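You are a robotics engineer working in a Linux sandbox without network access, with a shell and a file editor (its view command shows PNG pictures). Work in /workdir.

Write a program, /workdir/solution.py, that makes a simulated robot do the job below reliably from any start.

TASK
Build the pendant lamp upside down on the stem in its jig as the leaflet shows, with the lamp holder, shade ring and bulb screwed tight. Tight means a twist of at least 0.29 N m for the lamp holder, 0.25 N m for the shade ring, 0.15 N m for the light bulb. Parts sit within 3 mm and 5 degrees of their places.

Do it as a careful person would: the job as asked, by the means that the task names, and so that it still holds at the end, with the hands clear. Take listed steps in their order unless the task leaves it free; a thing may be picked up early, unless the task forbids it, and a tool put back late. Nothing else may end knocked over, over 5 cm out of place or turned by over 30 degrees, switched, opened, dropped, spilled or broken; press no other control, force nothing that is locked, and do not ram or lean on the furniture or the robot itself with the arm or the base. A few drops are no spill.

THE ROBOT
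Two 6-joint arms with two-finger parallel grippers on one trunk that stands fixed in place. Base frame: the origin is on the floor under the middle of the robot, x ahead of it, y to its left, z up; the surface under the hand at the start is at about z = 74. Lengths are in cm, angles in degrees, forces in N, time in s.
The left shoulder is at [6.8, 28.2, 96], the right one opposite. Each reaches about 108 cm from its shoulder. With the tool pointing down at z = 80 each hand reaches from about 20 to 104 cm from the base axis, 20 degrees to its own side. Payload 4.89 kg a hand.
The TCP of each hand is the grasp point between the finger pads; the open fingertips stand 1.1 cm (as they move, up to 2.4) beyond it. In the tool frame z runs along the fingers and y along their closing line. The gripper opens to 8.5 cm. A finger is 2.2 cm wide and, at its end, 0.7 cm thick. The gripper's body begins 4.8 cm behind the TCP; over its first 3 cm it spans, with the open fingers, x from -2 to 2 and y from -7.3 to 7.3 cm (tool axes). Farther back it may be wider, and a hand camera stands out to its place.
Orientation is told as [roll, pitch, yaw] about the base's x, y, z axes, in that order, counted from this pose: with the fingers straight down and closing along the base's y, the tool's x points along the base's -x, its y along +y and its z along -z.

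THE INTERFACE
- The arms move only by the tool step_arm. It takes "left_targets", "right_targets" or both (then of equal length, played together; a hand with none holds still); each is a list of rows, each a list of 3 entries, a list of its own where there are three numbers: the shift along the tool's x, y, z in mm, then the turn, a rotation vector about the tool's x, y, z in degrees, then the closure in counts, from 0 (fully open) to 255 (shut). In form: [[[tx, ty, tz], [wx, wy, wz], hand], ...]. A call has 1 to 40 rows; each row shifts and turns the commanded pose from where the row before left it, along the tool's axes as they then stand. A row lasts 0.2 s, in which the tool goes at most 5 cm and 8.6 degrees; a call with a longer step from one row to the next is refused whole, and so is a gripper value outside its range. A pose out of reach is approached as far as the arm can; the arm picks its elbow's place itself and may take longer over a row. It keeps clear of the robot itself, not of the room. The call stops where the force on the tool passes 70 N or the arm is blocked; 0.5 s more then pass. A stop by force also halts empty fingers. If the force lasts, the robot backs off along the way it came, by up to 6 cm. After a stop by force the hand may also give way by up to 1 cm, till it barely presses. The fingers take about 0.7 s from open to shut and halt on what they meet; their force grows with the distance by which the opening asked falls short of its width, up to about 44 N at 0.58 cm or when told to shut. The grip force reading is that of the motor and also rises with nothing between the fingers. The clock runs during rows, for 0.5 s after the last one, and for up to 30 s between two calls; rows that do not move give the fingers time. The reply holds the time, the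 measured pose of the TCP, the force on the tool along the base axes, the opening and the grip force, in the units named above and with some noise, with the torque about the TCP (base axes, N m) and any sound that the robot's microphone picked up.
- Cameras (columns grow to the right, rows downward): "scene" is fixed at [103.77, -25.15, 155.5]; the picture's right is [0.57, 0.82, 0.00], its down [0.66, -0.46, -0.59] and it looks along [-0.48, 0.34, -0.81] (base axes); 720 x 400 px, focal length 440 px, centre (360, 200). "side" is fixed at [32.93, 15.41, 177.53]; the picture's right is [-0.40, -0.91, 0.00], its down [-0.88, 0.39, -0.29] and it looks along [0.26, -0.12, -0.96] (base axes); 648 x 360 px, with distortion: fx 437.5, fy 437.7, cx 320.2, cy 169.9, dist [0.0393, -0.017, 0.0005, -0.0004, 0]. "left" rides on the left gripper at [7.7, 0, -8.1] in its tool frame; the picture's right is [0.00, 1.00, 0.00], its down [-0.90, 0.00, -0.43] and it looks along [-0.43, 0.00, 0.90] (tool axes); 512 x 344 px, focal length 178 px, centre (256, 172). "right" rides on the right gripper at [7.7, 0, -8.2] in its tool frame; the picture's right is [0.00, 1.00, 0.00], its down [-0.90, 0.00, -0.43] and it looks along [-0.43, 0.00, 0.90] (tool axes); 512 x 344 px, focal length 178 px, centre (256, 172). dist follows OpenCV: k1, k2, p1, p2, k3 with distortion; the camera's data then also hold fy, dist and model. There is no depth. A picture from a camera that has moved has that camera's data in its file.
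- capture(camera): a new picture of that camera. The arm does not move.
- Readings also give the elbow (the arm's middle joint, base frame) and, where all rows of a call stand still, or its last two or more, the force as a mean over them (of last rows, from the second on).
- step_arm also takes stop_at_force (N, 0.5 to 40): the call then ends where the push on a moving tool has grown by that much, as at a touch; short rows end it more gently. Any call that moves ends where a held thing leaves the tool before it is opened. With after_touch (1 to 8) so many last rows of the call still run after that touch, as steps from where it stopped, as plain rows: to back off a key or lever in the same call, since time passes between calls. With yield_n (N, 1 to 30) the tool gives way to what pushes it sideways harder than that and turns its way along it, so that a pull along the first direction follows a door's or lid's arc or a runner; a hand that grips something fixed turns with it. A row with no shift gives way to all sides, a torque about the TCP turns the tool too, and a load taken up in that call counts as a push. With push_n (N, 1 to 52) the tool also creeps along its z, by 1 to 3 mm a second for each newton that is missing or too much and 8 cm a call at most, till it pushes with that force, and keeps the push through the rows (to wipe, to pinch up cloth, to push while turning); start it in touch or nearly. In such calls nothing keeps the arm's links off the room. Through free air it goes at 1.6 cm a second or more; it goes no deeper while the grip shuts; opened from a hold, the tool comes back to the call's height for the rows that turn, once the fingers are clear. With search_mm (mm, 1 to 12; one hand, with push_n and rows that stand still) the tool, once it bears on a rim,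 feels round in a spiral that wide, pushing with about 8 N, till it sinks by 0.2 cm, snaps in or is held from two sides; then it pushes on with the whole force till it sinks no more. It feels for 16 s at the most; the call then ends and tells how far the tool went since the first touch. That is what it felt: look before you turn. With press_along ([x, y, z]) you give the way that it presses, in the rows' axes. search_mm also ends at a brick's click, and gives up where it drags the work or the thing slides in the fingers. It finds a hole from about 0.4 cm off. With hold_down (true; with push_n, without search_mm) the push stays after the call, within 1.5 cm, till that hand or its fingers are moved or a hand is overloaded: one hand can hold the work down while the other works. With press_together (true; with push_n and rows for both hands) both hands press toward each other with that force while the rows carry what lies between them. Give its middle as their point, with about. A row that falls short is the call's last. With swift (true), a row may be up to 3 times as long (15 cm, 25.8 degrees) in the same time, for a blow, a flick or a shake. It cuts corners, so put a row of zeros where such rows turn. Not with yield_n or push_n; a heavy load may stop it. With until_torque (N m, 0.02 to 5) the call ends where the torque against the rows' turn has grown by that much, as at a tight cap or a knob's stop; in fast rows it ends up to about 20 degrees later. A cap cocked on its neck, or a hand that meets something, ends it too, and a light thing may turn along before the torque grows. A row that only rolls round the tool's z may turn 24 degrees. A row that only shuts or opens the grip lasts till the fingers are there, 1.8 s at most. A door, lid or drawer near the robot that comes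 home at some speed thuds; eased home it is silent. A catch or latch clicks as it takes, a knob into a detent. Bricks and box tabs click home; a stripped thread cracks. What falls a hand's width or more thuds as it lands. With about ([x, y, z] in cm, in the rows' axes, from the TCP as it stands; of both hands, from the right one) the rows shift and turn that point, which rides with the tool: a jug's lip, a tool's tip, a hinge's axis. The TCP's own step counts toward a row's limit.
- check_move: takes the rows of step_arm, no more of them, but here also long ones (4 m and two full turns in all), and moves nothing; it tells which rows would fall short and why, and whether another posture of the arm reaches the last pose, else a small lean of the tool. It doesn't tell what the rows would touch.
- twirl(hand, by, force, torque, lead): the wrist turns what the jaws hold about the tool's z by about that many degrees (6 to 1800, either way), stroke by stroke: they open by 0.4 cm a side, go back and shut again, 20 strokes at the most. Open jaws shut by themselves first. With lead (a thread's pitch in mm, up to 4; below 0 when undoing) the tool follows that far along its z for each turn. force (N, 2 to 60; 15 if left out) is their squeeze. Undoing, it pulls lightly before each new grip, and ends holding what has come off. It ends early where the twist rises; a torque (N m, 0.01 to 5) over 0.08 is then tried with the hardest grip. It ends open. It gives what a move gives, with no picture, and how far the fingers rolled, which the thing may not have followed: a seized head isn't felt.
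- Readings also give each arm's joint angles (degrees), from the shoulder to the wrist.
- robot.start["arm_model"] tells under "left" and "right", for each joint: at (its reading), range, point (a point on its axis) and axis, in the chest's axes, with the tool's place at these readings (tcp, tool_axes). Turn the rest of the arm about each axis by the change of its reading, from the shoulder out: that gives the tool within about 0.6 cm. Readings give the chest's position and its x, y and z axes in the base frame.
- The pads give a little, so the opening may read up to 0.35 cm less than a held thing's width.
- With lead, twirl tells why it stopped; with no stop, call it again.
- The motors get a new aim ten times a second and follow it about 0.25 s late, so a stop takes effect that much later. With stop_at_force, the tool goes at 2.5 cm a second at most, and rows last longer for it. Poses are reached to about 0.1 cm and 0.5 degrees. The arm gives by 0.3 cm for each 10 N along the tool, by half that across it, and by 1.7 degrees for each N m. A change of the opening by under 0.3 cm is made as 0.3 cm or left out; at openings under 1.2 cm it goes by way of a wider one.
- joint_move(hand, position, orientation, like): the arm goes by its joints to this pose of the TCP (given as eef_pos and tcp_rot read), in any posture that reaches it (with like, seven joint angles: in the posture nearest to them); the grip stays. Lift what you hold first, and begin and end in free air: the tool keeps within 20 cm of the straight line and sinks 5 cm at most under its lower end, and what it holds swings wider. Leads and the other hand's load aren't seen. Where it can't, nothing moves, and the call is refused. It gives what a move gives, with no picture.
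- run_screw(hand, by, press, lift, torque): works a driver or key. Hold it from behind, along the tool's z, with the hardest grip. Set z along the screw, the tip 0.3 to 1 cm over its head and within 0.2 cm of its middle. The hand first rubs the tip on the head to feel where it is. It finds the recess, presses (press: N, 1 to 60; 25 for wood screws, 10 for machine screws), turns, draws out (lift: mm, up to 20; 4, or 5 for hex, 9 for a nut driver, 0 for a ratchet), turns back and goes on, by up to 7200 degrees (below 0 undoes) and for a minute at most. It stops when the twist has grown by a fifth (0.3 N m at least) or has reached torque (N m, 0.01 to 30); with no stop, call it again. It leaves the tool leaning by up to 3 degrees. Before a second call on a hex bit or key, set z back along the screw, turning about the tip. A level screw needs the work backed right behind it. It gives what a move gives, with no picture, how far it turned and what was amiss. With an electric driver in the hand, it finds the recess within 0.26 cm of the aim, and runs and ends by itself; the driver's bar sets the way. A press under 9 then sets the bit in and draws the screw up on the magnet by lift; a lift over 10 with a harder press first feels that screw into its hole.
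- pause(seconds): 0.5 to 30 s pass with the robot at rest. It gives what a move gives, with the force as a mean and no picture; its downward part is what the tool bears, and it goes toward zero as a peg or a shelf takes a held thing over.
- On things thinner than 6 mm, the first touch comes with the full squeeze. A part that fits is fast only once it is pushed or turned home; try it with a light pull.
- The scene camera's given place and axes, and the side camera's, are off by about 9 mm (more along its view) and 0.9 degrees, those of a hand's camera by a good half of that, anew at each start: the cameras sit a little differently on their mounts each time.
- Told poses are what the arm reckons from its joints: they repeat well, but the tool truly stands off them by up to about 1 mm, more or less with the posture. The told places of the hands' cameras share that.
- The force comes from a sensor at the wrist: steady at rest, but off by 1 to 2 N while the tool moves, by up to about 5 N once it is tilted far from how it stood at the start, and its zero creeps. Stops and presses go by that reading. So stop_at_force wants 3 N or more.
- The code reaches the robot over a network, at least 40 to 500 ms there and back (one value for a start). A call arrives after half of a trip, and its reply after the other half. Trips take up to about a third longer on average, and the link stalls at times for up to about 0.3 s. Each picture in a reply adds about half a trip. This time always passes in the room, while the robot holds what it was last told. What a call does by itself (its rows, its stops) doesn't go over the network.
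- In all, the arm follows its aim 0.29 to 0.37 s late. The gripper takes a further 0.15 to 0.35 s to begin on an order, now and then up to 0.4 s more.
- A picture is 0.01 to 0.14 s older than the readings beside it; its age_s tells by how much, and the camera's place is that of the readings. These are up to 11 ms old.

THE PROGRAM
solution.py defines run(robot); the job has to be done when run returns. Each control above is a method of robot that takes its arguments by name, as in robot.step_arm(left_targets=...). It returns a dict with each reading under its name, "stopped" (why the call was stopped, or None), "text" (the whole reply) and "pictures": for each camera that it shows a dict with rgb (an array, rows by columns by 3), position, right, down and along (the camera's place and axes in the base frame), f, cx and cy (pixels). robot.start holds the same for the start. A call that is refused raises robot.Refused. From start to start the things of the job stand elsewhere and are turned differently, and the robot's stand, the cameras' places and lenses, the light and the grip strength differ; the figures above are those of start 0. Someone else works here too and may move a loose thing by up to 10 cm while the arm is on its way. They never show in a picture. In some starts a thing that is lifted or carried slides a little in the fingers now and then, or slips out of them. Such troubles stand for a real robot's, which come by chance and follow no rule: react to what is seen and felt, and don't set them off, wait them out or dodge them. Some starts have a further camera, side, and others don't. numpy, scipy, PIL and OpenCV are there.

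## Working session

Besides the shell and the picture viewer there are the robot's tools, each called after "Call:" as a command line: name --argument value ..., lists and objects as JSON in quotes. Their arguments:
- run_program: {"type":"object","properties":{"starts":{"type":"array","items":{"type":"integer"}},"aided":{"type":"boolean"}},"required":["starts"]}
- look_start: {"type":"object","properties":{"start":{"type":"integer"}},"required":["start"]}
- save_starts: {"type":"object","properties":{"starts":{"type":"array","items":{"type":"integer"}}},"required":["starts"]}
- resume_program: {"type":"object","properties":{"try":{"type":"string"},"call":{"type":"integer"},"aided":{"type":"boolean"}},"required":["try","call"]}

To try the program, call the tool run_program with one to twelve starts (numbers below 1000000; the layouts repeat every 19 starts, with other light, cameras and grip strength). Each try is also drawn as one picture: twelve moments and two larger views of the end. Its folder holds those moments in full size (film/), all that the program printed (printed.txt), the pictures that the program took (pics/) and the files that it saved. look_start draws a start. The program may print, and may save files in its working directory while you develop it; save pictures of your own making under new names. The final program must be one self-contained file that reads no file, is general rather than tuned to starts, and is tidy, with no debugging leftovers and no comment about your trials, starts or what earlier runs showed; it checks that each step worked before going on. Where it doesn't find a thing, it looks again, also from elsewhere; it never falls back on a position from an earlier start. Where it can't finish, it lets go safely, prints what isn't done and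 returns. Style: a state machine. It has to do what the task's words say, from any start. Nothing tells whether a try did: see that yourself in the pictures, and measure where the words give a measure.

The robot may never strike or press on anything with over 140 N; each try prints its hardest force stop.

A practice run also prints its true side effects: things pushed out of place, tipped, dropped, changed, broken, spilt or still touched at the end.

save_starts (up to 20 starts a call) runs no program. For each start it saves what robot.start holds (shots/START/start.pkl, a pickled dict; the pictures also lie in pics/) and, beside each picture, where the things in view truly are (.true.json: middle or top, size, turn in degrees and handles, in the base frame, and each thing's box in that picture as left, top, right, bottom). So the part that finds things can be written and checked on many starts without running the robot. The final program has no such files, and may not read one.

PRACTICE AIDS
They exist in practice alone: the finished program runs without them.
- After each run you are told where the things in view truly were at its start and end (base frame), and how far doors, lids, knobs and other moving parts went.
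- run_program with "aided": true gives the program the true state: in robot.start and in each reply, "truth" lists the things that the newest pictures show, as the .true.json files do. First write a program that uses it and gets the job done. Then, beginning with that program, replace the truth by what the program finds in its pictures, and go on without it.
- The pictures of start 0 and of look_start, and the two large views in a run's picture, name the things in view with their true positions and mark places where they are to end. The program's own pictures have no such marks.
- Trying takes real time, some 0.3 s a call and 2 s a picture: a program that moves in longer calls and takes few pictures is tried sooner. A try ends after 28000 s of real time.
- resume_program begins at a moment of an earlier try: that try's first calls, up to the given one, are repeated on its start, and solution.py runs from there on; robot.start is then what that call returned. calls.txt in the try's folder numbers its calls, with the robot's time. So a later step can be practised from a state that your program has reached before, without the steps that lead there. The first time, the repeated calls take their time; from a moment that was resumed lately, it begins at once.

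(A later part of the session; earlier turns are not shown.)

```bash
cd /workdir && cat src/a_geometry.py src/b_shapes.py
```

```text
"""Builds the pendant lamp upside down on the stem in its jig.

Lengths are in cm, angles in degrees, forces in N and torques in N m.
"""
import itertools
import math
from dataclasses import dataclass
from enum import Enum, auto
from functools import lru_cache

import cv2
import numpy as np
from scipy.ndimage import gaussian_filter, maximum_filter1d
from scipy.spatial.transform import Rotation

# ------------------------------------------------------------------ geometry

X, Y, Z = np.eye(3)


def norm(v):
    return np.linalg.norm(v, axis=-1)


def unit(v):
    return v / np.maximum(norm(v), 1e-9)[..., None]


def turn(vector):
    """The rotation matrix of a rotation vector."""
    return Rotation.from_rotvec(vector, degrees=True).as_matrix()


def turn_vector(R):
    return Rotation.from_matrix(R).as_rotvec(degrees=True)


def angle(a, b):
    return math.degrees(math.atan2(norm(np.cross(a, b)), a @ b))


def swing(a, b):
    """The shortest rotation that takes the direction a to b."""
    return turn(unit(np.cross(a, b)) * angle(a, b))


def grid(*axes):
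    return np.stack(np.meshgrid(*axes, indexing='ij'), -1).reshape(-1, len(axes))


class Pose:
    """A frame: its origin p and, as the columns of R, its axes."""

    def __init__(self, p=(0, 0, 0), R=np.eye(3)):
        self.p, self.R = np.array(p, float), R

    def __call__(self, points):
        return np.asarray(points) @ self.R.T + self.p

    def __matmul__(self, other):
        return Pose(self(other.p), self.R @ other.R)

    def local(self, points):
        return (points - self.p) @ self.R

    def inverse(self):
        return Pose(-self.p @ self.R, self.R.T)

    def shifted(self, by):
        return Pose(self.p + by, self.R)

    def backed(self, distance):
        return self.shifted(-distance * self.axis)

    def at_height(self, z):
        return Pose((*self.p[:2], z), self.R)

    def turned(self, R, about):
        return Pose(about + R @ (self.p - about), R @ self.R)

    def near(self, other, distance, degrees):
        return norm(self.p - other.p) < distance and np.sum(self.R * other.R) > 1 + 2 * math.cos(math.radians(degrees))

    @property
    def axis(self):
        return self.R[:, 2]


class Lathe:
    """A solid of revolution about z; its section (r, z) runs anticlockwise."""

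    def __init__(self, *section):
        self.start = np.array(section, float)
        self.run = np.roll(self.start, -1, 0) - self.start
        self.before = np.roll(self.run, 1, 0)
        self.sharp = (unit(self.run) * unit(self.before)).sum(1) < 0.87

    def hit(self, eye, rays):
        """How far each ray from eye goes before it meets the solid."""
        (r, z), (dr, dz) = self.start.T, self.run.T
        rise = np.where(abs(rays[:, 2:]) < 1e-6, 1e-6, rays[:, 2:])
        t0, dt = (z - eye[2]) / rise, dz / rise
        flat, out = (rays[:, :2] ** 2).sum(1)[:, None], (rays[:, :2] @ eye[:2])[:, None]
        a = flat * dt ** 2 - dr ** 2
        b = (out + flat * t0) * dt - r * dr
        c = eye[:2] @ eye[:2] + (2 * out + flat * t0) * t0 - r ** 2
        with np.errstate(invalid='ignore', divide='ignore'):
            s = (-b + np.sqrt(b * b - a * c) * np.array([1, -1])[:, None, None]) / a
            t = t0 + s * dt
        return np.where((s >= 0) & (s <= 1) & (t > 0), t, np.inf).min((0, 2))

    def edges(self, eye, spacing):
        """Points and tangents of the creases and of the limb as seen from eye."""
        bearing, away, rows = math.atan2(eye[1], eye[0]), math.hypot(*eye[:2]), []
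        for (r, z), (dr, dz), before, sharp in zip(self.start, self.run, self.before, self.sharp):
            round_it = np.linspace(0, 2 * np.pi, max(12, int(2 * np.pi * r / spacing)), endpoint=False)
            this, last = (up * (away * np.cos(round_it) - r) - out * (eye[2] - z) for out, up in ((dr, dz), before))
            rows += [(r, z, bearing + a, 0, 0, 1) for a in round_it[(sharp | (this * last < 0)) & (r > 0)]]
            slack = dz * r - dr * (z - eye[2])
            if dz > 0 and abs(slack) < dz * away:
                count = max(1, int(math.hypot(dr, dz) / spacing))
                for side, s in itertools.product((1, -1), (np.arange(count) + 0.5) / count):
                    rows.append((r + s * dr, z + s * dz, bearing + side * math.acos(slack / dz / away), dr, dz, 0))
        r, z, a, dr, dz, da = np.array(rows).reshape(-1, 6).T
        cos, sin = np.cos(a), np.sin(a)
        return np.c_[r * cos, r * sin, z], np.c_[dr * cos - da * sin, dr * sin + da * cos, dz]

    def distance(self, points):
        """Signed distance from the surface."""
        q = np.c_[norm(points[:, :2]), points[:, 2]][:, None] - self.start
        s = np.clip((q * self.run).sum(2) / (self.run ** 2).sum(1), 0, 1)
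        gap = norm(q - s[..., None] * self.run).min(1)
        dr, dz = self.run.T
        crossed = ((q[..., 1] < 0) != (q[..., 1] < dz)) & ((q[..., 0] * dz < q[..., 1] * dr) == (dz > 0))
        return np.where(crossed.sum(1) % 2, -gap, gap)

    def skin(self, spacing):
        """Points spread over the surface."""
        rings = []
        for start, run in zip(self.start, self.run):
            for s in np.arange(0, 1, 1 / math.ceil(norm(run) / spacing)):
                r, z = start + s * run
                a = np.linspace(0, 2 * np.pi, math.ceil(2 * np.pi * r / spacing) + 1, endpoint=False)
                rings.append(np.c_[r * np.cos(a), r * np.sin(a), np.full(len(a), z)])
        return np.concatenate(rings)


class Box:
    """A block, given by its spans along x, y and z."""

    def __init__(self, *spans):
        self.low, self.high = np.sort(np.array(spans, float), 1).T

    def hit(self, eye, rays):
        rays = np.where(abs(rays) < 1e-9, 1e-9, rays)
        a, b = (self.low - eye) / rays, (self.high - eye) / rays
        near, far = np.minimum(a, b).max(1), np.maximum(a, b).min(1)
        return np.where((near <= far) & (near > 0), near, np.inf)

    def edges(self, eye, spacing):
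        size, shares, tangents = self.high - self.low, [], []
        for axis, corner in itertools.product(range(3), itertools.product((0, 1), repeat=2)):
            count = max(1, int(size[axis] / spacing))
            shares += [np.insert(np.array(corner, float), axis, (i + 1) / (count + 1)) for i in range(count)]
            tangents += [np.eye(3)[axis]] * count
        return self.low + np.array(shares) * size, np.array(tangents)

    def distance(self, points):
        q = np.maximum(self.low - points, points - self.high)
        return norm(np.maximum(q, 0)) + np.minimum(q.max(1), 0)

    def skin(self, spacing):
        points = grid(*(np.linspace(a, b, math.ceil((b - a) / spacing) + 1) for a, b in zip(self.low, self.high)))
        return points[self.distance(points) > -1e-6]


class Shape:
    """Solids that are fixed to each other."""

    def __init__(self, name, colour, *solids):
        self.name, self.colour, self.solids = name, colour, solids
        self.skin = np.concatenate([solid.skin(0.8) for solid in solids])
        self.middle = (self.skin.min(0) + self.skin.max(0)) / 2
        self.reach = norm(self.skin - self.middle).max()
        self.radius, self.height = norm(self.skin[:, :2]).max(), self.skin[:, 2].max()


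@dataclass(eq=False)
class Body:
    """A shape in a place; match tells how well the pictures bear that place out (0 to 1)."""
    shape: Shape
    pose: Pose
    match: float = 1.0

    @property
    def middle(self):
        return self.pose(self.shape.middle)

    @property
    def skin(self):
        return self.pose(self.shape.skin)

    def hit(self, eye, rays):
        depth = np.full(len(rays), np.inf)
        near = norm(np.cross(rays, self.middle - eye)) < self.shape.reach + 0.1
        if near.any():
            eye, rays = self.pose.local(eye), rays[near] @ self.pose.R
            depth[near] = np.min([solid.hit(eye, rays) for solid in self.shape.solids], 0)
        return depth

    def distance(self, points, enough=3.0):
        """The signed distance of each point from the body, as far as it is under enough."""
        gaps = np.full(len(points), enough)
        near = norm(points - self.middle) < self.shape.reach + enough
        if near.any():
            points = self.pose.local(points[near])
            gaps[near] = np.min([gaps[near]] + [solid.distance(points) for solid in self.shape.solids], 0)
        return gaps

    @property
    def tilt(self):
        return angle(self.pose.axis, Z)

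    def end_on(self, eye):
        """Whether it is seen so nearly along its axis that its tilt does not show."""
        return abs(angle(self.pose.axis, eye - self.middle) - 90) > 65

    def flipped(self):
        return Body(self.shape, self.pose.turned(turn(self.pose.R[:, 0] * 180), self.middle), self.match)

    def overlaps(self, other):
        twin = self.shape is other.shape and norm(self.middle - other.middle) < 0.6
        return twin or np.mean(other.distance(self.skin) < -0.2) > 0.15


def lay(shape, R, spot):
    """The shape, turned by R, resting on the level of the spot with its middle over it."""
    return Body(shape, Pose(spot - R @ shape.middle * [1, 1, 0] - (shape.skin @ R[2]).min() * Z, R))

# -------------------------------------------------------------------- things

GLOBE_RADIUS, GLOBE_Z = 2.26, 5.52
SPACER = Shape('spacer', 'brass', Lathe(
    (0.5, 0), (0.95, 0), (1.12, 0.35), (1.18, 0.9), (1.12, 1.45), (0.95, 1.8), (0.5, 1.8)))
CUP = Shape('cup', 'brass', Lathe(
    (0.52, 0), (2.52, 0), (2.87, 0.33), (2.87, 2), (2.72, 2), (2.72, 0.5), (2.5, 0.25), (0.52, 0.22)))
HOLDER = Shape('lamp holder', 'black', Lathe(
    (0, 0), (1.56, 0), (1.56, 1.2), (2.1, 1.3), (2.1, 2), (2.59, 2), (2.59, 2.3), (1.93, 2.3), (1.93, 6),
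    (1.35, 6), (1.35, 3.5), (0, 3.5)))
WASHER = Shape('washer', 'red', Lathe((2, 0.06), (2.4, 0), (2.75, 0.06), (2.75, 0.34), (2.4, 0.4), (2, 0.34)))
SHADE = Shape('shade', 'green', Lathe(
    (2.06, 0), (4, 0), (6.3, 0.5), (7.5, 1.3), (7.85, 2.3), (8.17, 3.6), (7.88, 3.6), (7.5, 2.4), (7.05, 1.5),
    (6.1, 0.8), (4, 0.3), (2.06, 0.3)))
RING = Shape('shade ring', 'black', Lathe((2, 0), (2.73, 0), (2.73, 0.15), (2.43, 0.15), (2.43, 1.5), (2, 1.5)))
BULB = Shape('bulb', 'white', Lathe(
    (0, 0), (0.77, 0), (1.28, 0.5), (1.31, 2.46), (1.35, 2.46), (1.47, 3), (1.66, 3.7),
    *((GLOBE_RADIUS * math.cos(a), GLOBE_Z + GLOBE_RADIUS * math.sin(a)) for a in np.radians(range(-30, 90, 15))),
    (0, GLOBE_Z + GLOBE_RADIUS)))
JIG = Shape('jig', 'wood', Box((-5, 5), (-7.5, 7.5), (0, 1.15)),
            Box((-2.96, 2.96), (0.32, 3.86), (1.15, 3.7)), Box((-2.96, 2.96), (-0.32, -3.86), (1.15, 3.7)),
            Lathe((0, 3.9), (0.98, 3.9), (0.98, 4.6), (0.47, 4.6), (0.47, 7.55), (0, 7.55)))
STAND = Shape('bulb stand', 'wood', Box((-2.78, 2.78), (-2.78, 2.78), (0, 1.75)))
RAILS = Shape('rails', 'wood', Box((1.04, 1.79), (-8.5, 8.5), (0, 0.8)), Box((-1.04, -1.79), (-8.5, 8.5), (0, 0.8)))

BULB_IN_STAND = 0.45            # the height of its foot
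REVERSIBLE = (SPACER, WASHER)   # the same either way up

# The tilts at which a part lies still on the table.
RESTS = {SPACER: (0, 90), CUP: (0, 90, 180), HOLDER: (0, 100, 180), WASHER: (0,), SHADE: (0,), RING: (0, 102, 180),
         BULB: (79.7,)}
# Let go on its edge at this tilt, a cup or a ring tips on to its foot.
ON_EDGE = {CUP: (70,), RING: (65,)}


@dataclass(frozen=True)
class Grip:
    """A place for the pads: across a part or, where a radius is given, on both sides of its wall."""
    width: float
    height: float       # over the part's foot
    depth: float        # how far the fingertips reach past that place where there is room
    radius: float = 0
    lean: float = 0     # of the pads, outward from the part's axis


# A part is built in with the first of its grips.
GRIPS = {SPACER: (Grip(2.37, 0.9, 0.6),),
         CUP: (Grip(5.76, 1.2, 0.7),),
         HOLDER: (Grip(3.8, 5, 1.2), Grip(5.15, 2.15, 0.9)),
         WASHER: (Grip(5.47, 0.2, 0.25), Grip(1.0, 0.2, 0.15, 2.23)),
         SHADE: (Grip(0.6, 2.8, 1.1, 7.78, 18),),
         RING: (Grip(4.75, 0.95, 0.5), Grip(5.35, 0.08, 0.7), Grip(0.7, 1.1, 0.6, 2.06)),
         BULB: (Grip(4.48, GLOBE_Z, 1.15), Grip(2.6, 1.5, 0.8), Grip(4.48, GLOBE_Z, 1.15, 0, 25))}


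@dataclass(frozen=True)
class Step:
    """A line of the leaflet. The heights are those of the part's foot over the table."""
    shape: Shape
    entry: float        # where it meets the stem or the holder
    lands: float        # how far it slides on by itself
    seat: float         # where it ends
    pitch: float = 0    # of its thread
    torque: float = 0   # from which it counts as tight


STEPS = (Step(SPACER, 7.55, 4.6, 4.6), Step(CUP, 7.55, 6.4, 6.4), Step(HOLDER, 7.55, 7.2, 6.7, 0.1, 0.29),
         Step(WASHER, 12.7, 9.05, 9.05), Step(SHADE, 12.7, 9.45, 9.45), Step(WASHER, 12.7, 9.78, 9.78),
         Step(RING, 12.7, 11.2, 10.18, 0.25, 0.25), Step(BULB, 12.7, 11.85, 10.72, 0.36, 0.15))


def fingertip(gap):
    """How far the fingertips stand beyond the TCP at this opening."""
    return math.sqrt(5.715 ** 2 - (gap / 2 - 0.5) ** 2) - 3.248


@lru_cache(maxsize=None)
def gripper(gap):
    """The hand with its camera at this opening, in the tool frame."""
    tip, pad = fingertip(gap), gap / 2
    solids = [Lathe((0, -20), (4.5, -20), (4.5, -14), (3.8, -13), (3.8, -8), (2.5, -6.3), (0, -6.3)),
              Box((4, 10.5), (-2.6, 2.6), (-12.5, -8.9))]
    for side in (1, -1):
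        solids += [Box((-1.1, 1.1), (side * pad, side * (pad + 0.75)), (tip - 3.8, tip)),
                   Box((-1.4, 1.4), (side * (pad + 0.3), side * (pad + 1.6)), (tip - 4.2, tip - 2.4)),
                   Box((-2, 2), (side * pad, side * (pad + 3.1)), (tip - 6, tip - 3.9)),
                   Box((-2, 2), (side * 1.0, side * (pad * 0.6 + 4.6)), (-9.5, tip - 6))]
    return Shape('gripper', 'black', *solids)
```

```bash
cd /workdir && cat src/c_vision.py
```

```text
# -------------------------------------------------------------------- vision

MOUNT = Pose((7.66, 0, -8.1), Rotation.from_euler('zyx', [90, -25.5, 0], degrees=True).as_matrix())
WORK_AREA = ((38, 86), (-60, 60))
TILE, CELL = 6.0, 0.7
FAIR_MATCH, GOOD_MATCH, SURE_MATCH = 0.36, 0.42, 0.8

# How far a body may lie off a guess along x, y and z, and how far turned about them.
LOOSE = (1, 1, 1, 20, 20, 20)
FREE = (0.5, 0.5, 0.5, 8, 8, 8)
NEARLY_FLAT = (0.5, 0.5, 0.15, 5, 5, 8)
FLAT = (0.5, 0.5, 0.02, 0.1, 0.1, 8)
TIGHT = (0.1, 0.1, 0.1, 1, 1, 1)
# The same for a held body, in the tool's axes.
BY_THE_SIDES = (0.3, 0.03, 0.3, 0.5, 5, 0.5)
BY_A_WALL = (0.3, 0.2, 0.3, 3, 5, 3)
BY_A_BALL = (0.3, 0.03, 0.3, 5, 5, 5)
UNTURNED = (0.3, 0.03, 0.3, 0.1, 0.1, 0.1)
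STILL = np.zeros((1, 3))


def ramp(value, zero, one):
    return np.clip((value - zero) / (one - zero), 0, 1)


def sample(image, uv):
    if not uv.size:
        return np.zeros(uv.shape[:2] + image.shape[2:])
    return cv2.remap(image, uv.astype(np.float32), None, cv2.INTER_LINEAR, borderMode=cv2.BORDER_REPLICATE)


class View:
    """A picture of a hand's camera, with the pose of the tool that carried it."""

    def __init__(self, picture, hand):
        self.hand, self.gap, self.f = hand, hand.gap, picture['f']
        self.centre = np.array([picture['cx'], picture['cy']]) - 0.5
        axes = Rotation.from_matrix(np.column_stack([picture[k] for k in ('right', 'down', 'along')])).as_matrix()
        self.tool = Pose(hand.measured.p, axes @ MOUNT.R.T)
        self.fingers = Body(gripper(round(hand.gap, 1)), self.tool)
        self.rgb = picture['rgb'].astype(np.float32)
        self.size = np.array(self.rgb.shape[1::-1])
        self.like, self.slopes = self.colours(), self.gradients()

    @property
    def camera(self):
        return self.tool @ self.hand.mount

    def pixels(self, points, camera=None):
        q = (camera or self.camera).local(points)
        return q[..., :2] / np.maximum(q[..., 2:], 0.1) * self.f + self.centre

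    def shows(self, points):
        uv = self.pixels(points)
        return ((uv > 4) & (uv < self.size - 5)).all(-1)

    def rays(self, uv):
        return unit(np.c_[(uv - self.centre) / self.f, np.ones(len(uv))] @ self.camera.R.T)

    def on_plane(self, uv, z):
        rays, eye = self.rays(uv), self.camera.p
        return eye + rays * ((z - eye[2]) / np.minimum(rays[:, 2:], -0.05))

    def trace(self, uv, bodies, colour):
        """How far off the nearest of the bodies is at each pixel (0 on the hand), and whether it has this colour."""
        eye, rays = self.camera.p, self.rays(uv)
        depths = np.array([np.where(self.fingers.hit(eye, rays) < np.inf, 0, np.inf)]
                          + [body.hit(eye, rays) for body in bodies])
        return depths.min(0), np.array([False] + [body.shape.colour == colour for body in bodies])[depths.argmin(0)]

    def gradients(self):
        """The edge near each pixel: the cosine and sine of twice its angle, times its strength (0 to 1)."""
        log = np.log(cv2.GaussianBlur(self.rgb, (0, 0), 0.7) + 40)
        du, dv = (cv2.Sobel(log, cv2.CV_32F, *order) / 8 for order in ((1, 0), (0, 1)))
        edge = cv2.GaussianBlur(np.dstack([(du * du - dv * dv).sum(2), (2 * du * dv).sum(2)]), (0, 0), 0.7)
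        return edge / (norm(edge)[..., None] + 0.03 ** 2)

    def colours(self):
        """For each material, how much each pixel looks like it (0 to 1), judged against the table."""
        log = np.log(cv2.GaussianBlur(self.rgb, (0, 0), 0.6) + 6)
        tone = np.dstack([log[..., 1], log[..., 0] - log[..., 1], log[..., 1] - log[..., 2]])
        uv = grid(np.arange(0, self.size[0], 4), np.arange(0, self.size[1] * 3 // 5, 4))
        spots = self.on_plane(uv, 74)
        some = tone[uv[:, 1], uv[:, 0]][(spots[:, 0] > 41) & (spots[:, 0] < 85) & (abs(spots[:, 1]) < 55)]
        some = some[some[:, 0] > np.median(some[:, 0]) - 0.1]
        votes = (abs(some[::20, None, 1:] - some[:, 1:]).max(2) < 0.03)
        table = np.median(some[votes[votes.sum(1).argmax()]], 0)
        tone -= table
        bare = ((abs(tone[..., 1:]).max(2) < 0.05) & (tone[..., 0] > -0.4)).astype(np.float32)
        small = cv2.resize(np.dstack([tone * bare[..., None], bare]), None, fx=0.125, fy=0.125, interpolation=cv2.INTER_AREA)
        small = cv2.GaussianBlur(small, (0, 0), 2.5)
        tone -= cv2.resize(small[..., :3] / (small[..., 3:] + 0.01), tuple(self.size))
        light, red, yellow = np.moveaxis(tone, 2, 0)
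        grey = ramp(yellow, 0.16, 0.06) * ramp(abs(red), 0.25, 0.13)
        mirroring_green = ramp(light, -1.0, -1.5) * ramp(red, 0, -0.1)
        cool = ramp(red + yellow - 0.35 * ramp(light, 0, 1), -0.03, -0.1)
        return {'wood': ramp(red + yellow, 0.08, 0.22) * ramp(red, 0.4, 0.3),
                'brass': ramp(yellow - 1.5 * red, 0.03, 0.15) * ramp(yellow, 0.06, 0.18) * ramp(red, -0.06, 0),
                'red': ramp(red, 0.2, 0.45),
                'green': ramp(red, -0.03, -0.15) * ramp(light, -1.6, -1.1),
                'black': ramp(light, -0.3, -1.1) * np.maximum(grey, mirroring_green),
                'white': cool * ramp(red, -0.16, -0.1) * ramp(light, -1.3, -0.8),
                'table': ramp(abs(red) + abs(yellow), 0.1, 0.05) * ramp(light, -0.6, -0.3)}


@dataclass
class Outline:
    """The edges of a body that a view shows; rim marks those that border on the background."""
    points: np.ndarray
    uv: np.ndarray
    normals: np.ndarray
    rim: np.ndarray


def outline(view, body, others):
    eye = view.camera.p
    spacing = max(0.2, 3 * norm(body.middle - eye) / view.f, body.shape.reach / 20)
    points, tangents = map(np.concatenate, zip(*(s.edges(body.pose.local(eye), spacing) for s in body.shape.solids)))
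    uv = view.pixels(body.pose(points))
    normals = unit(view.pixels(body.pose(points + 0.01 * tangents)) - uv)[:, ::-1] * [1, -1]
    away = norm(body.pose(points) - eye)
    shown = view.shows(body.pose(points)) & (body.hit(eye, view.rays(uv)) > away - 0.1)
    points, uv, normals, away = points[shown], uv[shown], normals[shown], away[shown]
    ahead, behind = (np.isfinite(body.hit(eye, view.rays(uv + s * normals))) for s in (0.7, -0.7))
    normals[ahead] *= -1
    depth, alike = view.trace(np.r_[uv + 2.5 * normals, uv - 2.5 * normals], others, body.shape.colour)
    free, rim = depth.reshape(2, -1).min(0) > away - 0.4, (ahead != behind) & ~alike.reshape(2, -1).any(0)
    return Outline(points[free], uv[free], normals[free], rim[free])


def find_edges(view, line, colour, reach):
    """Where the picture has an edge within reach (pixels) of each outline point, and how sure it is."""
    steps = np.arange(-reach - 2, reach + 2.01, 0.25)
    uv = line.uv[:, None] + steps[:, None] * line.normals[:, None]
    along = line.normals[:, None, ::-1] * [1, -1]
    rgb = sum(sample(view.rgb, uv + s * along) for s in (-1, 0, 1)) / 3
    like = sample(view.like[colour], uv)
    slope, steps = norm(rgb[:, 11:-5] - rgb[:, 5:-11]), steps[8:-8]
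    rim, close = line.rim[:, None], reach < 4
    cue = np.maximum(rim * ramp(like[:, :-16] - like[:, 16:], 0.05, 0.6), close * np.where(rim, 0.4, 1))
    peak = (slope >= np.roll(slope, 1, 1)) & (slope > np.roll(slope, -1, 1))
    peak[:, [0, -1]] = False
    worth = peak * cue * np.sqrt(slope) * np.exp(-(steps / reach) ** 2)
    rows, best = np.arange(len(uv)), worth.argmax(1).clip(1, len(steps) - 2)
    a, b, c = (slope[rows, best + i] for i in (-1, 0, 1))
    offset = steps[best] + 0.125 * np.clip((a - c) / np.minimum(a - 2 * b + c, -1e-6), -2, 2)
    return line.uv + offset[:, None] * line.normals, (peak * cue)[rows, best] * ramp(b, 6, 30)


def fit(views, shape, place, spread, others, reaches, adjust=lambda x: None):
    """The parameters x at which place(x) lays the shape's edges on those in the views.

    spread is how far each is expected to lie from zero; adjust(x) may move the cameras too.
    """
    spread = np.array(spread, float)
    x = np.zeros(len(spread))
    for reach in reaches:
        adjust(x)
        lines = [outline(view, Body(shape, place(x)), others) for view in views]
        found = [find_edges(view, line, shape.colour, reach) for view, line in zip(views, lines)]
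        sure = np.concatenate([s for _, s in found])

        def misses(x):
            adjust(x)
            pose = place(x)
            return np.concatenate([((view.pixels(pose(line.points)) - uv) * line.normals).sum(1)
                                   for view, line, (uv, _) in zip(views, lines, found)])

        miss = misses(x)
        slopes = np.stack([(misses(x + step) - miss) / 1e-3 for step in np.eye(len(x)) * 1e-3], 1)
        step = np.zeros(len(x))
        for scale in (1, 0.5, 0.3, 0.25):
            weight = sure / (1 + ((miss + slopes @ step) / (scale * reach)) ** 2) / max(1, reach / 2) ** 2
            step = -np.linalg.solve(slopes.T * weight @ slopes + np.diag(spread ** -2),
                                    slopes.T * weight @ miss + x / spread ** 2)
        x = x + step
    miss = misses(x)
    return x, float(np.mean(ramp(sure, 0.1, 0.5) * ramp(abs(miss), 1.2, 0.6))) if len(miss) else 0.0


def contrast(views, body, others, shifts=STILL):
    """How well the body's rim, moved by each of the shifts, parts its colour from the background."""
    total, count = np.zeros(len(shifts)), 0
    for view in views:
        line = outline(view, body, others)
        uv = view.pixels(body.pose(line.points[line.rim]) + shifts[:, None])
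        step = line.normals[line.rim] * max(1.3, 0.22 * view.f / norm(body.middle - view.camera.p))
        like = view.like[body.shape.colour]
        total += (sample(like, uv - step) - sample(like, uv + step)).sum(1)
        count += line.rim.sum()
    return total / (count + 8)


def evidence(views, body, others, shifts=STILL, toll=0.3):
    """How much of the views' edges the body explains when moved by each of the shifts, less a toll on its outline."""
    total = np.zeros(len(shifts))
    for view in views:
        line = outline(view, body, others)
        u, v = line.normals.T
        edges = sample(view.slopes, view.pixels(body.pose(line.points) + shifts[:, None]))
        total += edges[..., 0] @ (u * u - v * v) + edges[..., 1] @ (2 * u * v) - toll * len(u)
    return total


def best(bodies, count=None):
    return sorted(bodies, key=lambda body: -body.match)[:count]


def plainest(views, bodies, others):
    return max(bodies, key=lambda body: evidence(views, body, others)[0] * (body.match + 0.2), default=None)


def best_shift(views, body, others, shifts, measure=contrast):
    worth = measure(views, body, others, shifts)
    return Body(body.shape, body.pose.shifted(shifts[worth.argmax()]), worth.max())


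def settle(views, body, others, spread=FREE, axes=np.eye(3), about=None, reaches=(4, 3, 2, 1.5, 1.5)):
    """The body where the views show it, starting from a place that is about right.

    spread tells how far it may lie off that place along the axes, and how far turned about them.
    """
    def place(x):
        return body.pose.turned(turn(axes @ x[3:]), body.middle if about is None else about).shifted(axes @ x[:3])

    x, match = fit(views, body.shape, place, spread, others, reaches)
    found = Body(body.shape, place(x))
    found.match = math.sqrt(match * max(0, contrast(views, found, others)[0]))
    return found


def rested(views, body, others, table):
    """The body's place made surer, if it lies as it would on the bare table."""
    rest = min(RESTS[body.shape], key=lambda tilt: abs(tilt - body.tilt))
    gap = body.skin[:, 2].min() - table
    if abs(body.tilt - rest) < 10 and gap < 0.4:
        R = turn(unit(np.cross(Z, body.pose.axis)) * (rest - body.tilt)) @ body.pose.R
        flat = settle(views, lay(body.shape, R, np.r_[body.middle[:2], table]), others, FLAT)
        if flat.match > body.match - 0.12:
            return flat
    return Body(body.shape, body.pose.shifted(max(0, -gap) * Z), body.match)


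def borne_out(views, body, others):
    """Whether the views show the body where it is thought to be. In a shadow the bulb has edges but no colour."""
    found = settle(views, body, others, TIGHT)
    seen = found.match > FAIR_MATCH or body.shape is BULB and evidence(views, found, others)[0] > 0
    return seen and norm(found.middle - body.middle) < 0.4


def in_fingers(view, held, others):
    """Where the view shows a held body, which may have slid or turned between the pads."""
    axes, pads = view.tool.R, view.tool(Z * (fingertip(view.gap) - 0.8))
    across = np.arange(-0.9, 0.91, 0.15)
    shifts, sideways = grid(across, [0], across) @ axes.T, np.cross(axes[:, 1], held.pose.axis)
    turns = [turn(a * axes[:, 1] + b * sideways) for a in (0, -6, 6, -12, 12, -20, 20)
             for b in ((0, -6, 6) if held.shape is BULB else (0,))]
    spread = {SHADE: BY_A_WALL, BULB: BY_A_BALL}.get(held.shape, BY_THE_SIDES)
    if held.shape is BULB and held.end_on(view.camera.p):
        turns, spread = turns[:1], UNTURNED
    guesses = [best_shift([view], Body(held.shape, held.pose.turned(R, pads)), others, shifts, evidence) for R in turns]
    fits = [settle([view], guess, others, spread, axes, pads, (3, 2, 1.5, 1.5)) for guess in [held, *best(guesses, 4)]]

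    def worth(body):
        slide = math.hypot(norm(body.pose(held.pose.local(pads)) - pads) / 0.5, angle(body.pose.axis, held.pose.axis) / 10)
        return max(0, evidence([view], body, others)[0]) * (1.05 if body is held else 1 - 0.07 * slide)

    return max([held, *fits], key=worth)


def coloured_tiles(views, shape, table):
    """The middles of those tiles of the table round which the views show the shape's colour."""
    spots = grid(*(np.arange(low + TILE / 2, high, TILE) for low, high in WORK_AREA), [table])
    half = TILE / 2 + 0.7 * shape.reach
    patches = spots[:, None] + grid(*[np.arange(-half, half, 0.3)] * 2, [shape.height / 3])
    areas = [(sample(view.like[shape.colour], view.pixels(patches)) * view.shows(patches)).sum(1) * 0.3 ** 2
             for view in views]
    return spots[np.max(areas, 0) > 0.35 * shape.reach ** 2]


def find_on_table(views, shape, attitudes, others, table, heights=(0,), spread=FREE):
    """The shape where it best fits the views, lying in one of the attitudes; None if it fits nowhere."""
    across = np.arange(-TILE / 2, TILE / 2 + 0.01, 0.3)
    shifts, guesses, tried = grid(across, across, heights), [], []
    for spot, R in itertools.product(coloured_tiles(views, shape, table), attitudes):
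        guesses.append(best_shift(views, lay(shape, R, spot), others, shifts))
    for guess in best(guesses):
        if len(tried) == 4 or guess.match < 0.15:
            break
        twin = any(norm(guess.middle - b.middle) < 1.5 and angle(guess.pose.axis, b.pose.axis) < 50 for b in tried)
        if not twin and not any(guess.overlaps(other) for other in others):
            tried.append(settle(views, guess, others, spread))
    return plainest(views, [body for body in tried if body.match > FAIR_MATCH], others)


def stray_colour(views, shape, others, table):
    """Places on or over the table where the views agree on the shape's colour and no known body accounts for it."""
    axes = [np.arange(low, high, CELL) for low, high in (*WORK_AREA, (table + 0.3, table + 16))]
    cells = grid(*axes)
    votes = np.zeros(len(cells))
    for view in views:
        pixels = grid(np.arange(view.size[1]), np.arange(view.size[0]))[:, ::-1]
        depth, alike = (a.reshape(view.size[::-1]) for a in view.trace(pixels, others, shape.colour))
        depth[cv2.dilate((alike | (depth == 0)).astype(np.uint8), np.ones((5, 5))) > 0] = 0
        u, v = view.pixels(cells).round().clip(0, view.size - 1).astype(int).T
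        shown = view.shows(cells) & (norm(cells - view.camera.p) < depth[v, u])
        votes += shown * (cv2.GaussianBlur(view.like[shape.colour], (0, 0), 1)[v, u] - 0.5)
    votes = np.maximum(votes - 0.5, 0) ** 2
    mass = gaussian_filter(votes.reshape([len(a) for a in axes]), 0.5 * shape.reach / CELL, mode='constant').ravel()
    spots = []
    while len(spots) < 6 and mass.max() > 1e-3:
        away = norm(cells - cells[mass.argmax()])
        near = away < 1.3 * shape.reach + 0.5
        spots.append(np.average(cells[near], 0, votes[near] + 1e-6))
        mass[away < 2 * shape.reach + 1] = 0
    return spots


def find_near(views, shape, spot, others, guesses=()):
    """The shape, turned in any way, about a spot that close views show; None if it is not there."""
    across = np.linspace(-1, 1, 13) * (1.2 + 0.45 * shape.reach)
    shifts = grid(across, across, across)
    turns = [turn(Z * bearing) @ turn(Y * tilt) for tilt in range(0, 91 if shape in REVERSIBLE else 181, 18)
             for bearing in np.linspace(0, 360, 1 + int(14 * math.sin(math.radians(tilt))), endpoint=False)]
    found = [settle(views, guess, others) for guess in guesses]
    for cue in (contrast, evidence):
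        rough = [best_shift(views, Body(shape, Pose(spot - R @ shape.middle, R)), others, shifts, cue) for R in turns]
        finer = (best_shift(views, guess, others, shifts / 5, cue) for guess in best(rough, 8))
        fits = [settle(views, guess, others, LOOSE, reaches=(6, 5, 4, 3, 2, 1.5, 1.5)) for guess in finer]
        found += fits + [settle(views, body.flipped(), others) for body in best(fits, 3)]
        if best(found)[0].match > SURE_MATCH:
            break
        spot = best(found)[0].middle
    found = [body for body in found if body.match > GOOD_MATCH and evidence(views, body, others, toll=0.5)[0] > 0]
    return plainest(views, [body for body in found if not any(body.overlaps(other) for other in others)], others)
```

```bash
cd /workdir && cat src/d_hand.py src/e_plan.py
```

```text
# --------------------------------------------------------------------- hands

DOWN = np.diag([-1.0, 1.0, -1.0])
WIDE = 8.5
MAX_YAW = 120
PLAYS = (2.2, 1.3, 0.8)  # by how much the fingers may open wider than a part, the roomiest first
HOUSING = 6 * np.unique(unit(Box(*[(-2.4, 2.4)] * 3).skin(0.8)), axis=0)  # of a joint of the wrist


class Trouble(Exception):
    """A step did not go as it should."""


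def attitude(yaw, lean=(0, 0, 0)):
    """The tool pointing down, turned about the vertical by yaw and then leant over."""
    return turn(lean) @ turn(Z * yaw) @ DOWN


def looking_at(spot, yaw, pitch, away):
    """The pose of the tool from which its camera sees a spot in the middle of the picture."""
    R = attitude(yaw, turn(Z * yaw) @ Y * pitch)
    return Pose(spot - R @ MOUNT(away * Z), R)


def yaw_of(pose):
    flat = swing(pose.axis, -Z) @ pose.R @ DOWN
    return math.degrees(math.atan2(flat[1, 0], flat[0, 0]))


def between(a, b, pace, spin=8.0):
    """Even steps from a to b that never take the wrist past the ends of its roll."""
    start, end = (np.r_[pose.p, yaw_of(pose), turn_vector(swing(-Z, pose.axis))] for pose in (a, b))
    way = end - start
    count = math.ceil(max(norm(way[:3]) / pace, (abs(way[3]) + norm(way[4:])) / spin, 1))
    return [Pose(q[:3], attitude(q[3], q[4:])) for q in np.linspace(start, end, count + 1)[1:]]


def through(poses, pace, spin=8.0):
    return [pose for a, b in itertools.pairwise(poses) for pose in between(a, b, pace, spin)]


class Hand:
    """An arm with its gripper and camera."""

    def __init__(self, robot, side):
        self.robot, self.side = robot, side
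        self.sign = 1 if side == 'left' else -1
        self.mount = MOUNT  # the camera in the tool frame
        self.jig = None     # the jig's pose as this arm reckons it
        self.load = None    # a held body in the tool frame
        self.width = 0      # the opening at which it was taken
        self.lost = None    # where a load has slipped out
        self.read(robot.start)
        self.aim, self.opening = self.measured, self.gap

    def read(self, reply):
        rotation = Rotation.from_euler('xyz', reply[self.side + '_tcp_rot'], degrees=True)
        self.measured = Pose(reply[self.side + '_eef_pos'], rotation.as_matrix() @ DOWN)
        self.gap = reply[self.side + '_finger_gap']
        self.torque = reply[self.side + '_ft_torque'][2]

    @property
    def held(self):
        """The load in the base frame."""
        return Body(self.load.shape, self.measured @ self.load.pose)

    def hull(self, tool, gap):
        """Points on the gripper and on the wrist, with the tool at this pose."""
        last = tool(-24.2 * Z)
        across = unit(np.cross(Z, last - (6.8, 28.2 * self.sign, 0)))
        middle = last + 10 * unit(np.cross(across, tool.axis))
        joints = np.array([last, (last + middle) / 2, *(middle + s * self.sign * across for s in (0, 6.3, 12.7))])
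        return np.concatenate([tool(gripper(round(min(gap, WIDE), 1)).skin), *(joints[:, None] + HOUSING)])

    def rows(self, poses):
        closure = int(np.clip(round(255 * (1 - self.opening / WIDE)), 0, 255))
        steps = [a.inverse() @ b for a, b in itertools.pairwise([self.aim, *poses])]
        return {self.side + '_targets': [[(10 * step.p).round(4).tolist(), turn_vector(step.R).round(4).tolist(), closure]
                                         for step in steps]}

    def reaches(self, *poses):
        reply = self.robot.check_move(**self.rows(through([self.aim, *poses], 25, 60)))
        return 'fall short' not in reply['text']

    def play(self, poses, **options):
        """Runs through the poses, one a row; returns why it was stopped, or an empty text."""
        for first in range(0, len(poses), 40):
            part = poses[first:first + 40]
            reply = self.robot.step_arm(**self.rows(part), **options)
            self.read(reply)
            stopped = reply['stopped'] or ''
            self.aim = self.measured if stopped or 'push_n' in options else part[-1]
            if self.load and ('left the tool' in stopped or self.gap < max(self.opening + 0.1, self.width - 0.5)):
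                name, self.lost, self.load = self.load.shape.name, self.held.middle, None
                raise Trouble(f'the {name} has slipped out of the fingers')
            if stopped:
                return stopped
        return ''

    def press(self, poses, force, **options):
        """Runs through the poses while pushing straight down."""
        return self.play(poses, push_n=force, press_along=(-self.aim.R[2]).tolist(), **options)

    def go(self, *poses, pace=4.0, within=0.17):
        """Moves through free air and makes up for what the arm ends off the last pose."""
        goal = poses[-1]
        for _ in range(3):
            stopped = self.play(through([self.aim, *poses], pace) + [goal])
            if stopped:
                raise Trouble(f'the {self.side} hand was {stopped}')
            if self.measured.near(goal, within, 0.9):
                return
            self.aim, poses = self.measured, [goal]
        if not self.measured.near(goal, 0.5, 4):
            raise Trouble(f'the {self.side} hand does not get where it should')

    def feel(self, goal, force, pace):
        """Moves toward the goal; True if it touches something on the way."""
        stopped = self.play(between(self.aim, goal, pace), stop_at_force=force)
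        if stopped and 'as much as was asked' not in stopped:
            raise Trouble(f'the {self.side} hand was {stopped}')
        return bool(stopped)

    def grip(self, opening):
        self.opening = min(opening, WIDE)
        self.play([self.aim])

    def take(self, tool, hold):
        """Shuts the fingers, gently on the bulb, for a hold that was planned with the tool at this pose."""
        shape, opening = hold.load.shape, self.opening
        self.grip(hold.width - 0.45 if shape is BULB else 0)
        if not -0.33 < self.gap - hold.width < 0.3 or self.gap < self.opening + 0.15:
            self.grip(opening)
            raise Trouble(f'the fingers did not close on the {shape.name}')
        miss = self.measured.inverse() @ tool
        self.load, self.width = Body(shape, Pose(miss.p * (1, 0, 1), miss.R) @ hold.load.pose), self.gap

    def release(self):
        """Opens the fingers a little; returns what they held."""
        body, self.load = self.held, None
        self.grip(self.gap + PLAYS[1])
        self.aim = self.measured
        return body

    def look(self):
        return View(self.robot.capture(camera=self.side)['pictures'][self.side], self)


def calibrate_camera(hand, views, jig):
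    """Sets how the camera sits on the hand from views all round the jig; returns the pose of the jig."""
    def adjust(x):
        hand.mount = MOUNT @ Pose(x[4:7], turn(x[7:]))

    def place(x):
        return Pose(jig.pose.p + x[:3], turn(Z * x[3]) @ jig.pose.R)

    x, match = fit(views, JIG, place, (2, 2, 1, 5, 0.7, 0.7, 0.7, 1, 1, 1), [], (18, 12, 8, 5, 3, 2, 1.5, 1.5), adjust)
    if match < 0.6:
        hand.mount = MOUNT
        raise Trouble(f'the {hand.side} camera does not make out the jig')
    return place(x)


# ------------------------------------------------------------------ planning

MAX_LEAN = 62
STANDOFF = 9.0  # from where the hand comes in along its axis, and how far it draws back


@dataclass
class Hold:
    """A way to hold a part; load is the part in the tool frame."""
    load: Body
    width: float
    cost: float


@dataclass
class Grasp:
    tool: Pose
    hold: Hold
    opening: float
    cost: float


def slant(load):
    """How far the tool has to lean for its load to stand upright."""
    return angle(load.pose.axis, -Z)


def poise(load, tilt):
    """The attitude of the tool that gives its load this tilt with the least lean; None if even that is too much."""
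    if abs(slant(load) - tilt) > MAX_LEAN:
        return None
    axis, tilt = load.pose.axis, math.radians(tilt)
    return DOWN @ swing(math.cos(tilt) * axis + math.sin(tilt) * unit(axis[2] * axis - Z), -Z)


def ground_clearance(load, width, R):
    """How far the hand, in this attitude, stays above the lowest point of its load."""
    return (gripper(round(width, 1)).skin @ R[2]).min() - (load.skin @ R[2]).min()


@lru_cache(maxsize=None)
def holds(shape, tilt=None):
    """The holds from which a part can be put down at this tilt or, with none, built in; the best first."""
    grips, found = GRIPS[shape], []
    for grip, side, pitch in itertools.product(grips, (1, -1), range(-170, 181, 10)):
        pads = Pose((0, side * grip.radius, grip.height), turn(-X * side * grip.lean) @ turn(Y * pitch) @ DOWN)
        for aside, depth in itertools.product((0, 0.6, -0.6, 0.95, -0.95), {grip.depth, max(0.15, grip.depth / 2)}):
            load = Body(shape, (pads @ Pose((aside, 0, depth - fingertip(grip.width)))).inverse())
            R = poise(load, tilt or 0)
            if R is None or side < 0 and not (grip.radius or grip.lean) or tilt is None and (grip != grips[0] or aside or abs(pitch) > 10):
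                continue
            wider = [load.pose(other.height * Z) for other in grips if other.width > grip.width and not grip.radius]
            if any(abs(x) < 1.3 and z < fingertip(grip.width) + 0.1 for x, _, z in wider):
                continue
            floor = STAND.height - BULB_IN_STAND + 0.3 if shape is BULB and not tilt else -0.15
            inside = -load.distance(gripper(round(grip.width, 1)).skin).min()
            ledge = -load.distance(gripper(round(grip.width + 0.4, 1)).skin + 0.25 * Z).min()
            if ground_clearance(load, grip.width, R) > floor and inside < 0.2 and (ledge < 0 or grip.radius):
                awkward = (angle(R[:, 2], -Z) / (10 if tilt is None else 50)) ** 2 + 2 * (grip != grips[0])
                awkward += shape is BULB and load.end_on(MOUNT.p)
                found.append(Hold(load, grip.width, awkward + 2 * abs(aside) + 2 * (1 - depth / grip.depth)))
    return sorted(found, key=lambda hold: hold.cost)


class Bench:
    """What is known of the table and of what stands on it."""

    def __init__(self):
        self.table = 74.0
        self.back = 77.0  # the leaflet, which leans away, stands behind this x
        self.jig = self.stand = self.rails = None
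        self.loose, self.built = [], []

    def others(self, *skipped):
        bodies = [self.jig, self.stand, self.rails, *self.loose, *self.built]
        return [body for body in bodies if body and body not in skipped]

    def add(self, part):
        self.loose.append(part)
        self.back = max(self.back, part.skin[:, 0].max() + 1)

    def leaflet(self, x):
        """The height under which the leaflet may be met at this x."""
        return self.table + (x - self.back) * 4 / 3

    def room(self, points, bodies):
        """How near the points come to the bodies or to the leaflet; negative if they are in these or in the table."""
        if points[:, 2].min() < self.table - 0.1:
            return -1.0
        leaflet = 0.6 * (points[:, 2] - self.leaflet(points[:, 0])).min()
        return min([leaflet] + [body.distance(points, 2.0).min() for body in bodies])

    def working_room(self, hand, tool, opening, bodies):
        """The least room round the open hand on its way from above to the standoff and from there in to a pose."""
        room = math.inf
        for back, up, gap in ((0, 0, opening), (1.5, 0, opening), (4, 0, opening), (6.5, 0, opening),
                              (STANDOFF, 0, WIDE), (STANDOFF, 3, WIDE), (STANDOFF, 7, WIDE)):
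            room = min(room, self.room(hand.hull(tool.backed(back).shifted(up * Z), gap), bodies))
            if room < -0.05:
                break
        return room

    def fitted(self, hand, part, hold, tool, bodies, slack=0):
        """The grasp with the opening that suits it best; None if there is no room for it."""
        lean = angle(tool.axis, -Z)
        yaw = abs(yaw_of(tool)) if lean < MAX_LEAN + slack else math.inf
        if yaw > MAX_YAW + 1 + slack or self.room(hand.hull(tool, hold.width), bodies) < -0.1:
            return None
        options, far_side = [], -hand.sign * (tool.p - part.middle)[1]
        for play in PLAYS:
            opening = hold.width + play
            if part.distance(tool(gripper(round(opening, 1)).skin)).min() > 0.2:
                room = self.working_room(hand, tool, opening, bodies)
                cost = hold.cost + yaw / 100 + (lean / 50) ** 2 + max(0, far_side) / 40
                cost += 4 * max(0, 1 - room) + 1.5 * (PLAYS[0] - play)
                options += [Grasp(tool, hold, opening, cost)] if room > 0 else []
                if room > 1:
                    break
        return min(options, key=lambda grasp: grasp.cost, default=None)

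    def grasps(self, hand, part, choice, spins=range(0, 360, 10), more=()):
        """The grasps of the part in the chosen holds that leave the hand room, the best first."""
        frames, bodies, queue = [], self.others(part) + list(more), []
        for body in (part, part.flipped()) if part.shape in REVERSIBLE else (part,):
            axis = body.pose.axis
            level = unit(np.cross(Z, axis) if abs(axis[2]) < 0.9999 else np.cross(axis, X))
            R = np.column_stack([np.cross(level, axis), level, axis])
            frames += [Pose(body.pose.p, R @ turn(Z * spin)) for spin in spins]
        for hold in choice:
            while queue and queue[0].cost <= hold.cost:
                yield queue.pop(0)
            tools = (frame @ hold.load.pose.inverse() for frame in frames)
            queue += filter(None, (self.fitted(hand, part, hold, tool, bodies) for tool in tools))
            queue.sort(key=lambda grasp: grasp.cost)
        yield from queue

    def placements(self, hand, tilt, spot, yaw, leeway):
        """The poses of the tool that set its load on a spot at this tilt, the roomiest and nearest to yaw first."""
        load, bodies, opening, options = hand.load, self.others(), hand.gap + PLAYS[1], []
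        R = poise(load, tilt)
        for spin in () if R is None else range(-MAX_YAW, MAX_YAW + 1, 10):
            tool = lay(load.shape, turn(Z * spin) @ R @ load.pose.R, spot).pose @ load.pose.inverse()
            tool = tool.shifted(np.clip(self.table - hand.hull(tool, opening)[:, 2].min(), 0, 0.7) * Z)
            room = min(self.working_room(hand, tool, opening, bodies),
                       *(self.room(hand.hull(tool.shifted(up * Z), hand.gap), bodies) for up in (2, 5, 9)))
            options += [(abs(yaw_of(tool) - yaw) / leeway + 4 * max(0, 1 - room), tool)] if room > -0.05 else []
        return [tool for _, tool in sorted(options, key=lambda option: option[0])]

    def route(self, hand, goal, pace):
        """Waypoints to the goal. An empty hand keeps over the lamp's top; a load goes as low as is clear."""
        def cells(points):
            return tuple(np.clip(2 * (points[:, :2] + (0, 100)), 0, (259, 399)).astype(int).T)

        relief = np.full((260, 400), self.table + (0 if hand.load else 21))
        for body in self.others():
            np.maximum.at(relief, cells(body.skin), body.skin[:, 2])
        relief = cv2.dilate(relief, cv2.getStructuringElement(cv2.MORPH_ELLIPSE, (7, 7)))
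        relief = np.maximum(relief, self.leaflet(np.arange(260)[:, None] / 2))
        way, heights = [hand.aim, *between(hand.aim, goal.at_height(hand.aim.p[2]), pace)], []
        for pose in way:
            points = np.r_[hand.hull(pose, hand.gap), pose(hand.load.skin if hand.load else np.empty((0, 3)))]
            heights.append(pose.p[2] + 1.5 + (relief[cells(points)] - points[:, 2]).max())
        heights = maximum_filter1d(heights, 3)
        rise = np.maximum.accumulate(np.maximum(heights, hand.aim.p[2]))
        fall = np.maximum.accumulate(np.maximum(heights, goal.p[2])[::-1])[::-1]
        return [pose.at_height(z) for pose, z in zip(way, np.minimum(rise, fall))] + [goal]

    def free_spots(self, body, views):
        """Bare places on the table for the body, away from the jig, the nearest first."""
        centre, radius = self.jig.pose.p, body.shape.reach + 2.5
        spots = grid(np.arange(-14, 11, 3.0), np.arange(-45, 46, 3.0), [0]) + centre
        disc = grid(*[np.linspace(-radius, radius, 15)] * 2, [0])
        disc = disc[norm(disc) <= radius]
        for spot in sorted(spots, key=lambda spot: norm(spot - body.middle)):
            patch = spot + disc
            if norm(spot - centre) < 17 + radius / 2 or self.room(patch + 0.5 * Z, self.others(body)) < 0.5:
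                continue
            bare = [sample(view.like['table'], view.pixels(patch[None]))[0] * view.shows(patch) for view in views]
            if np.max(bare, 0).mean() > 0.7:
                yield spot
```

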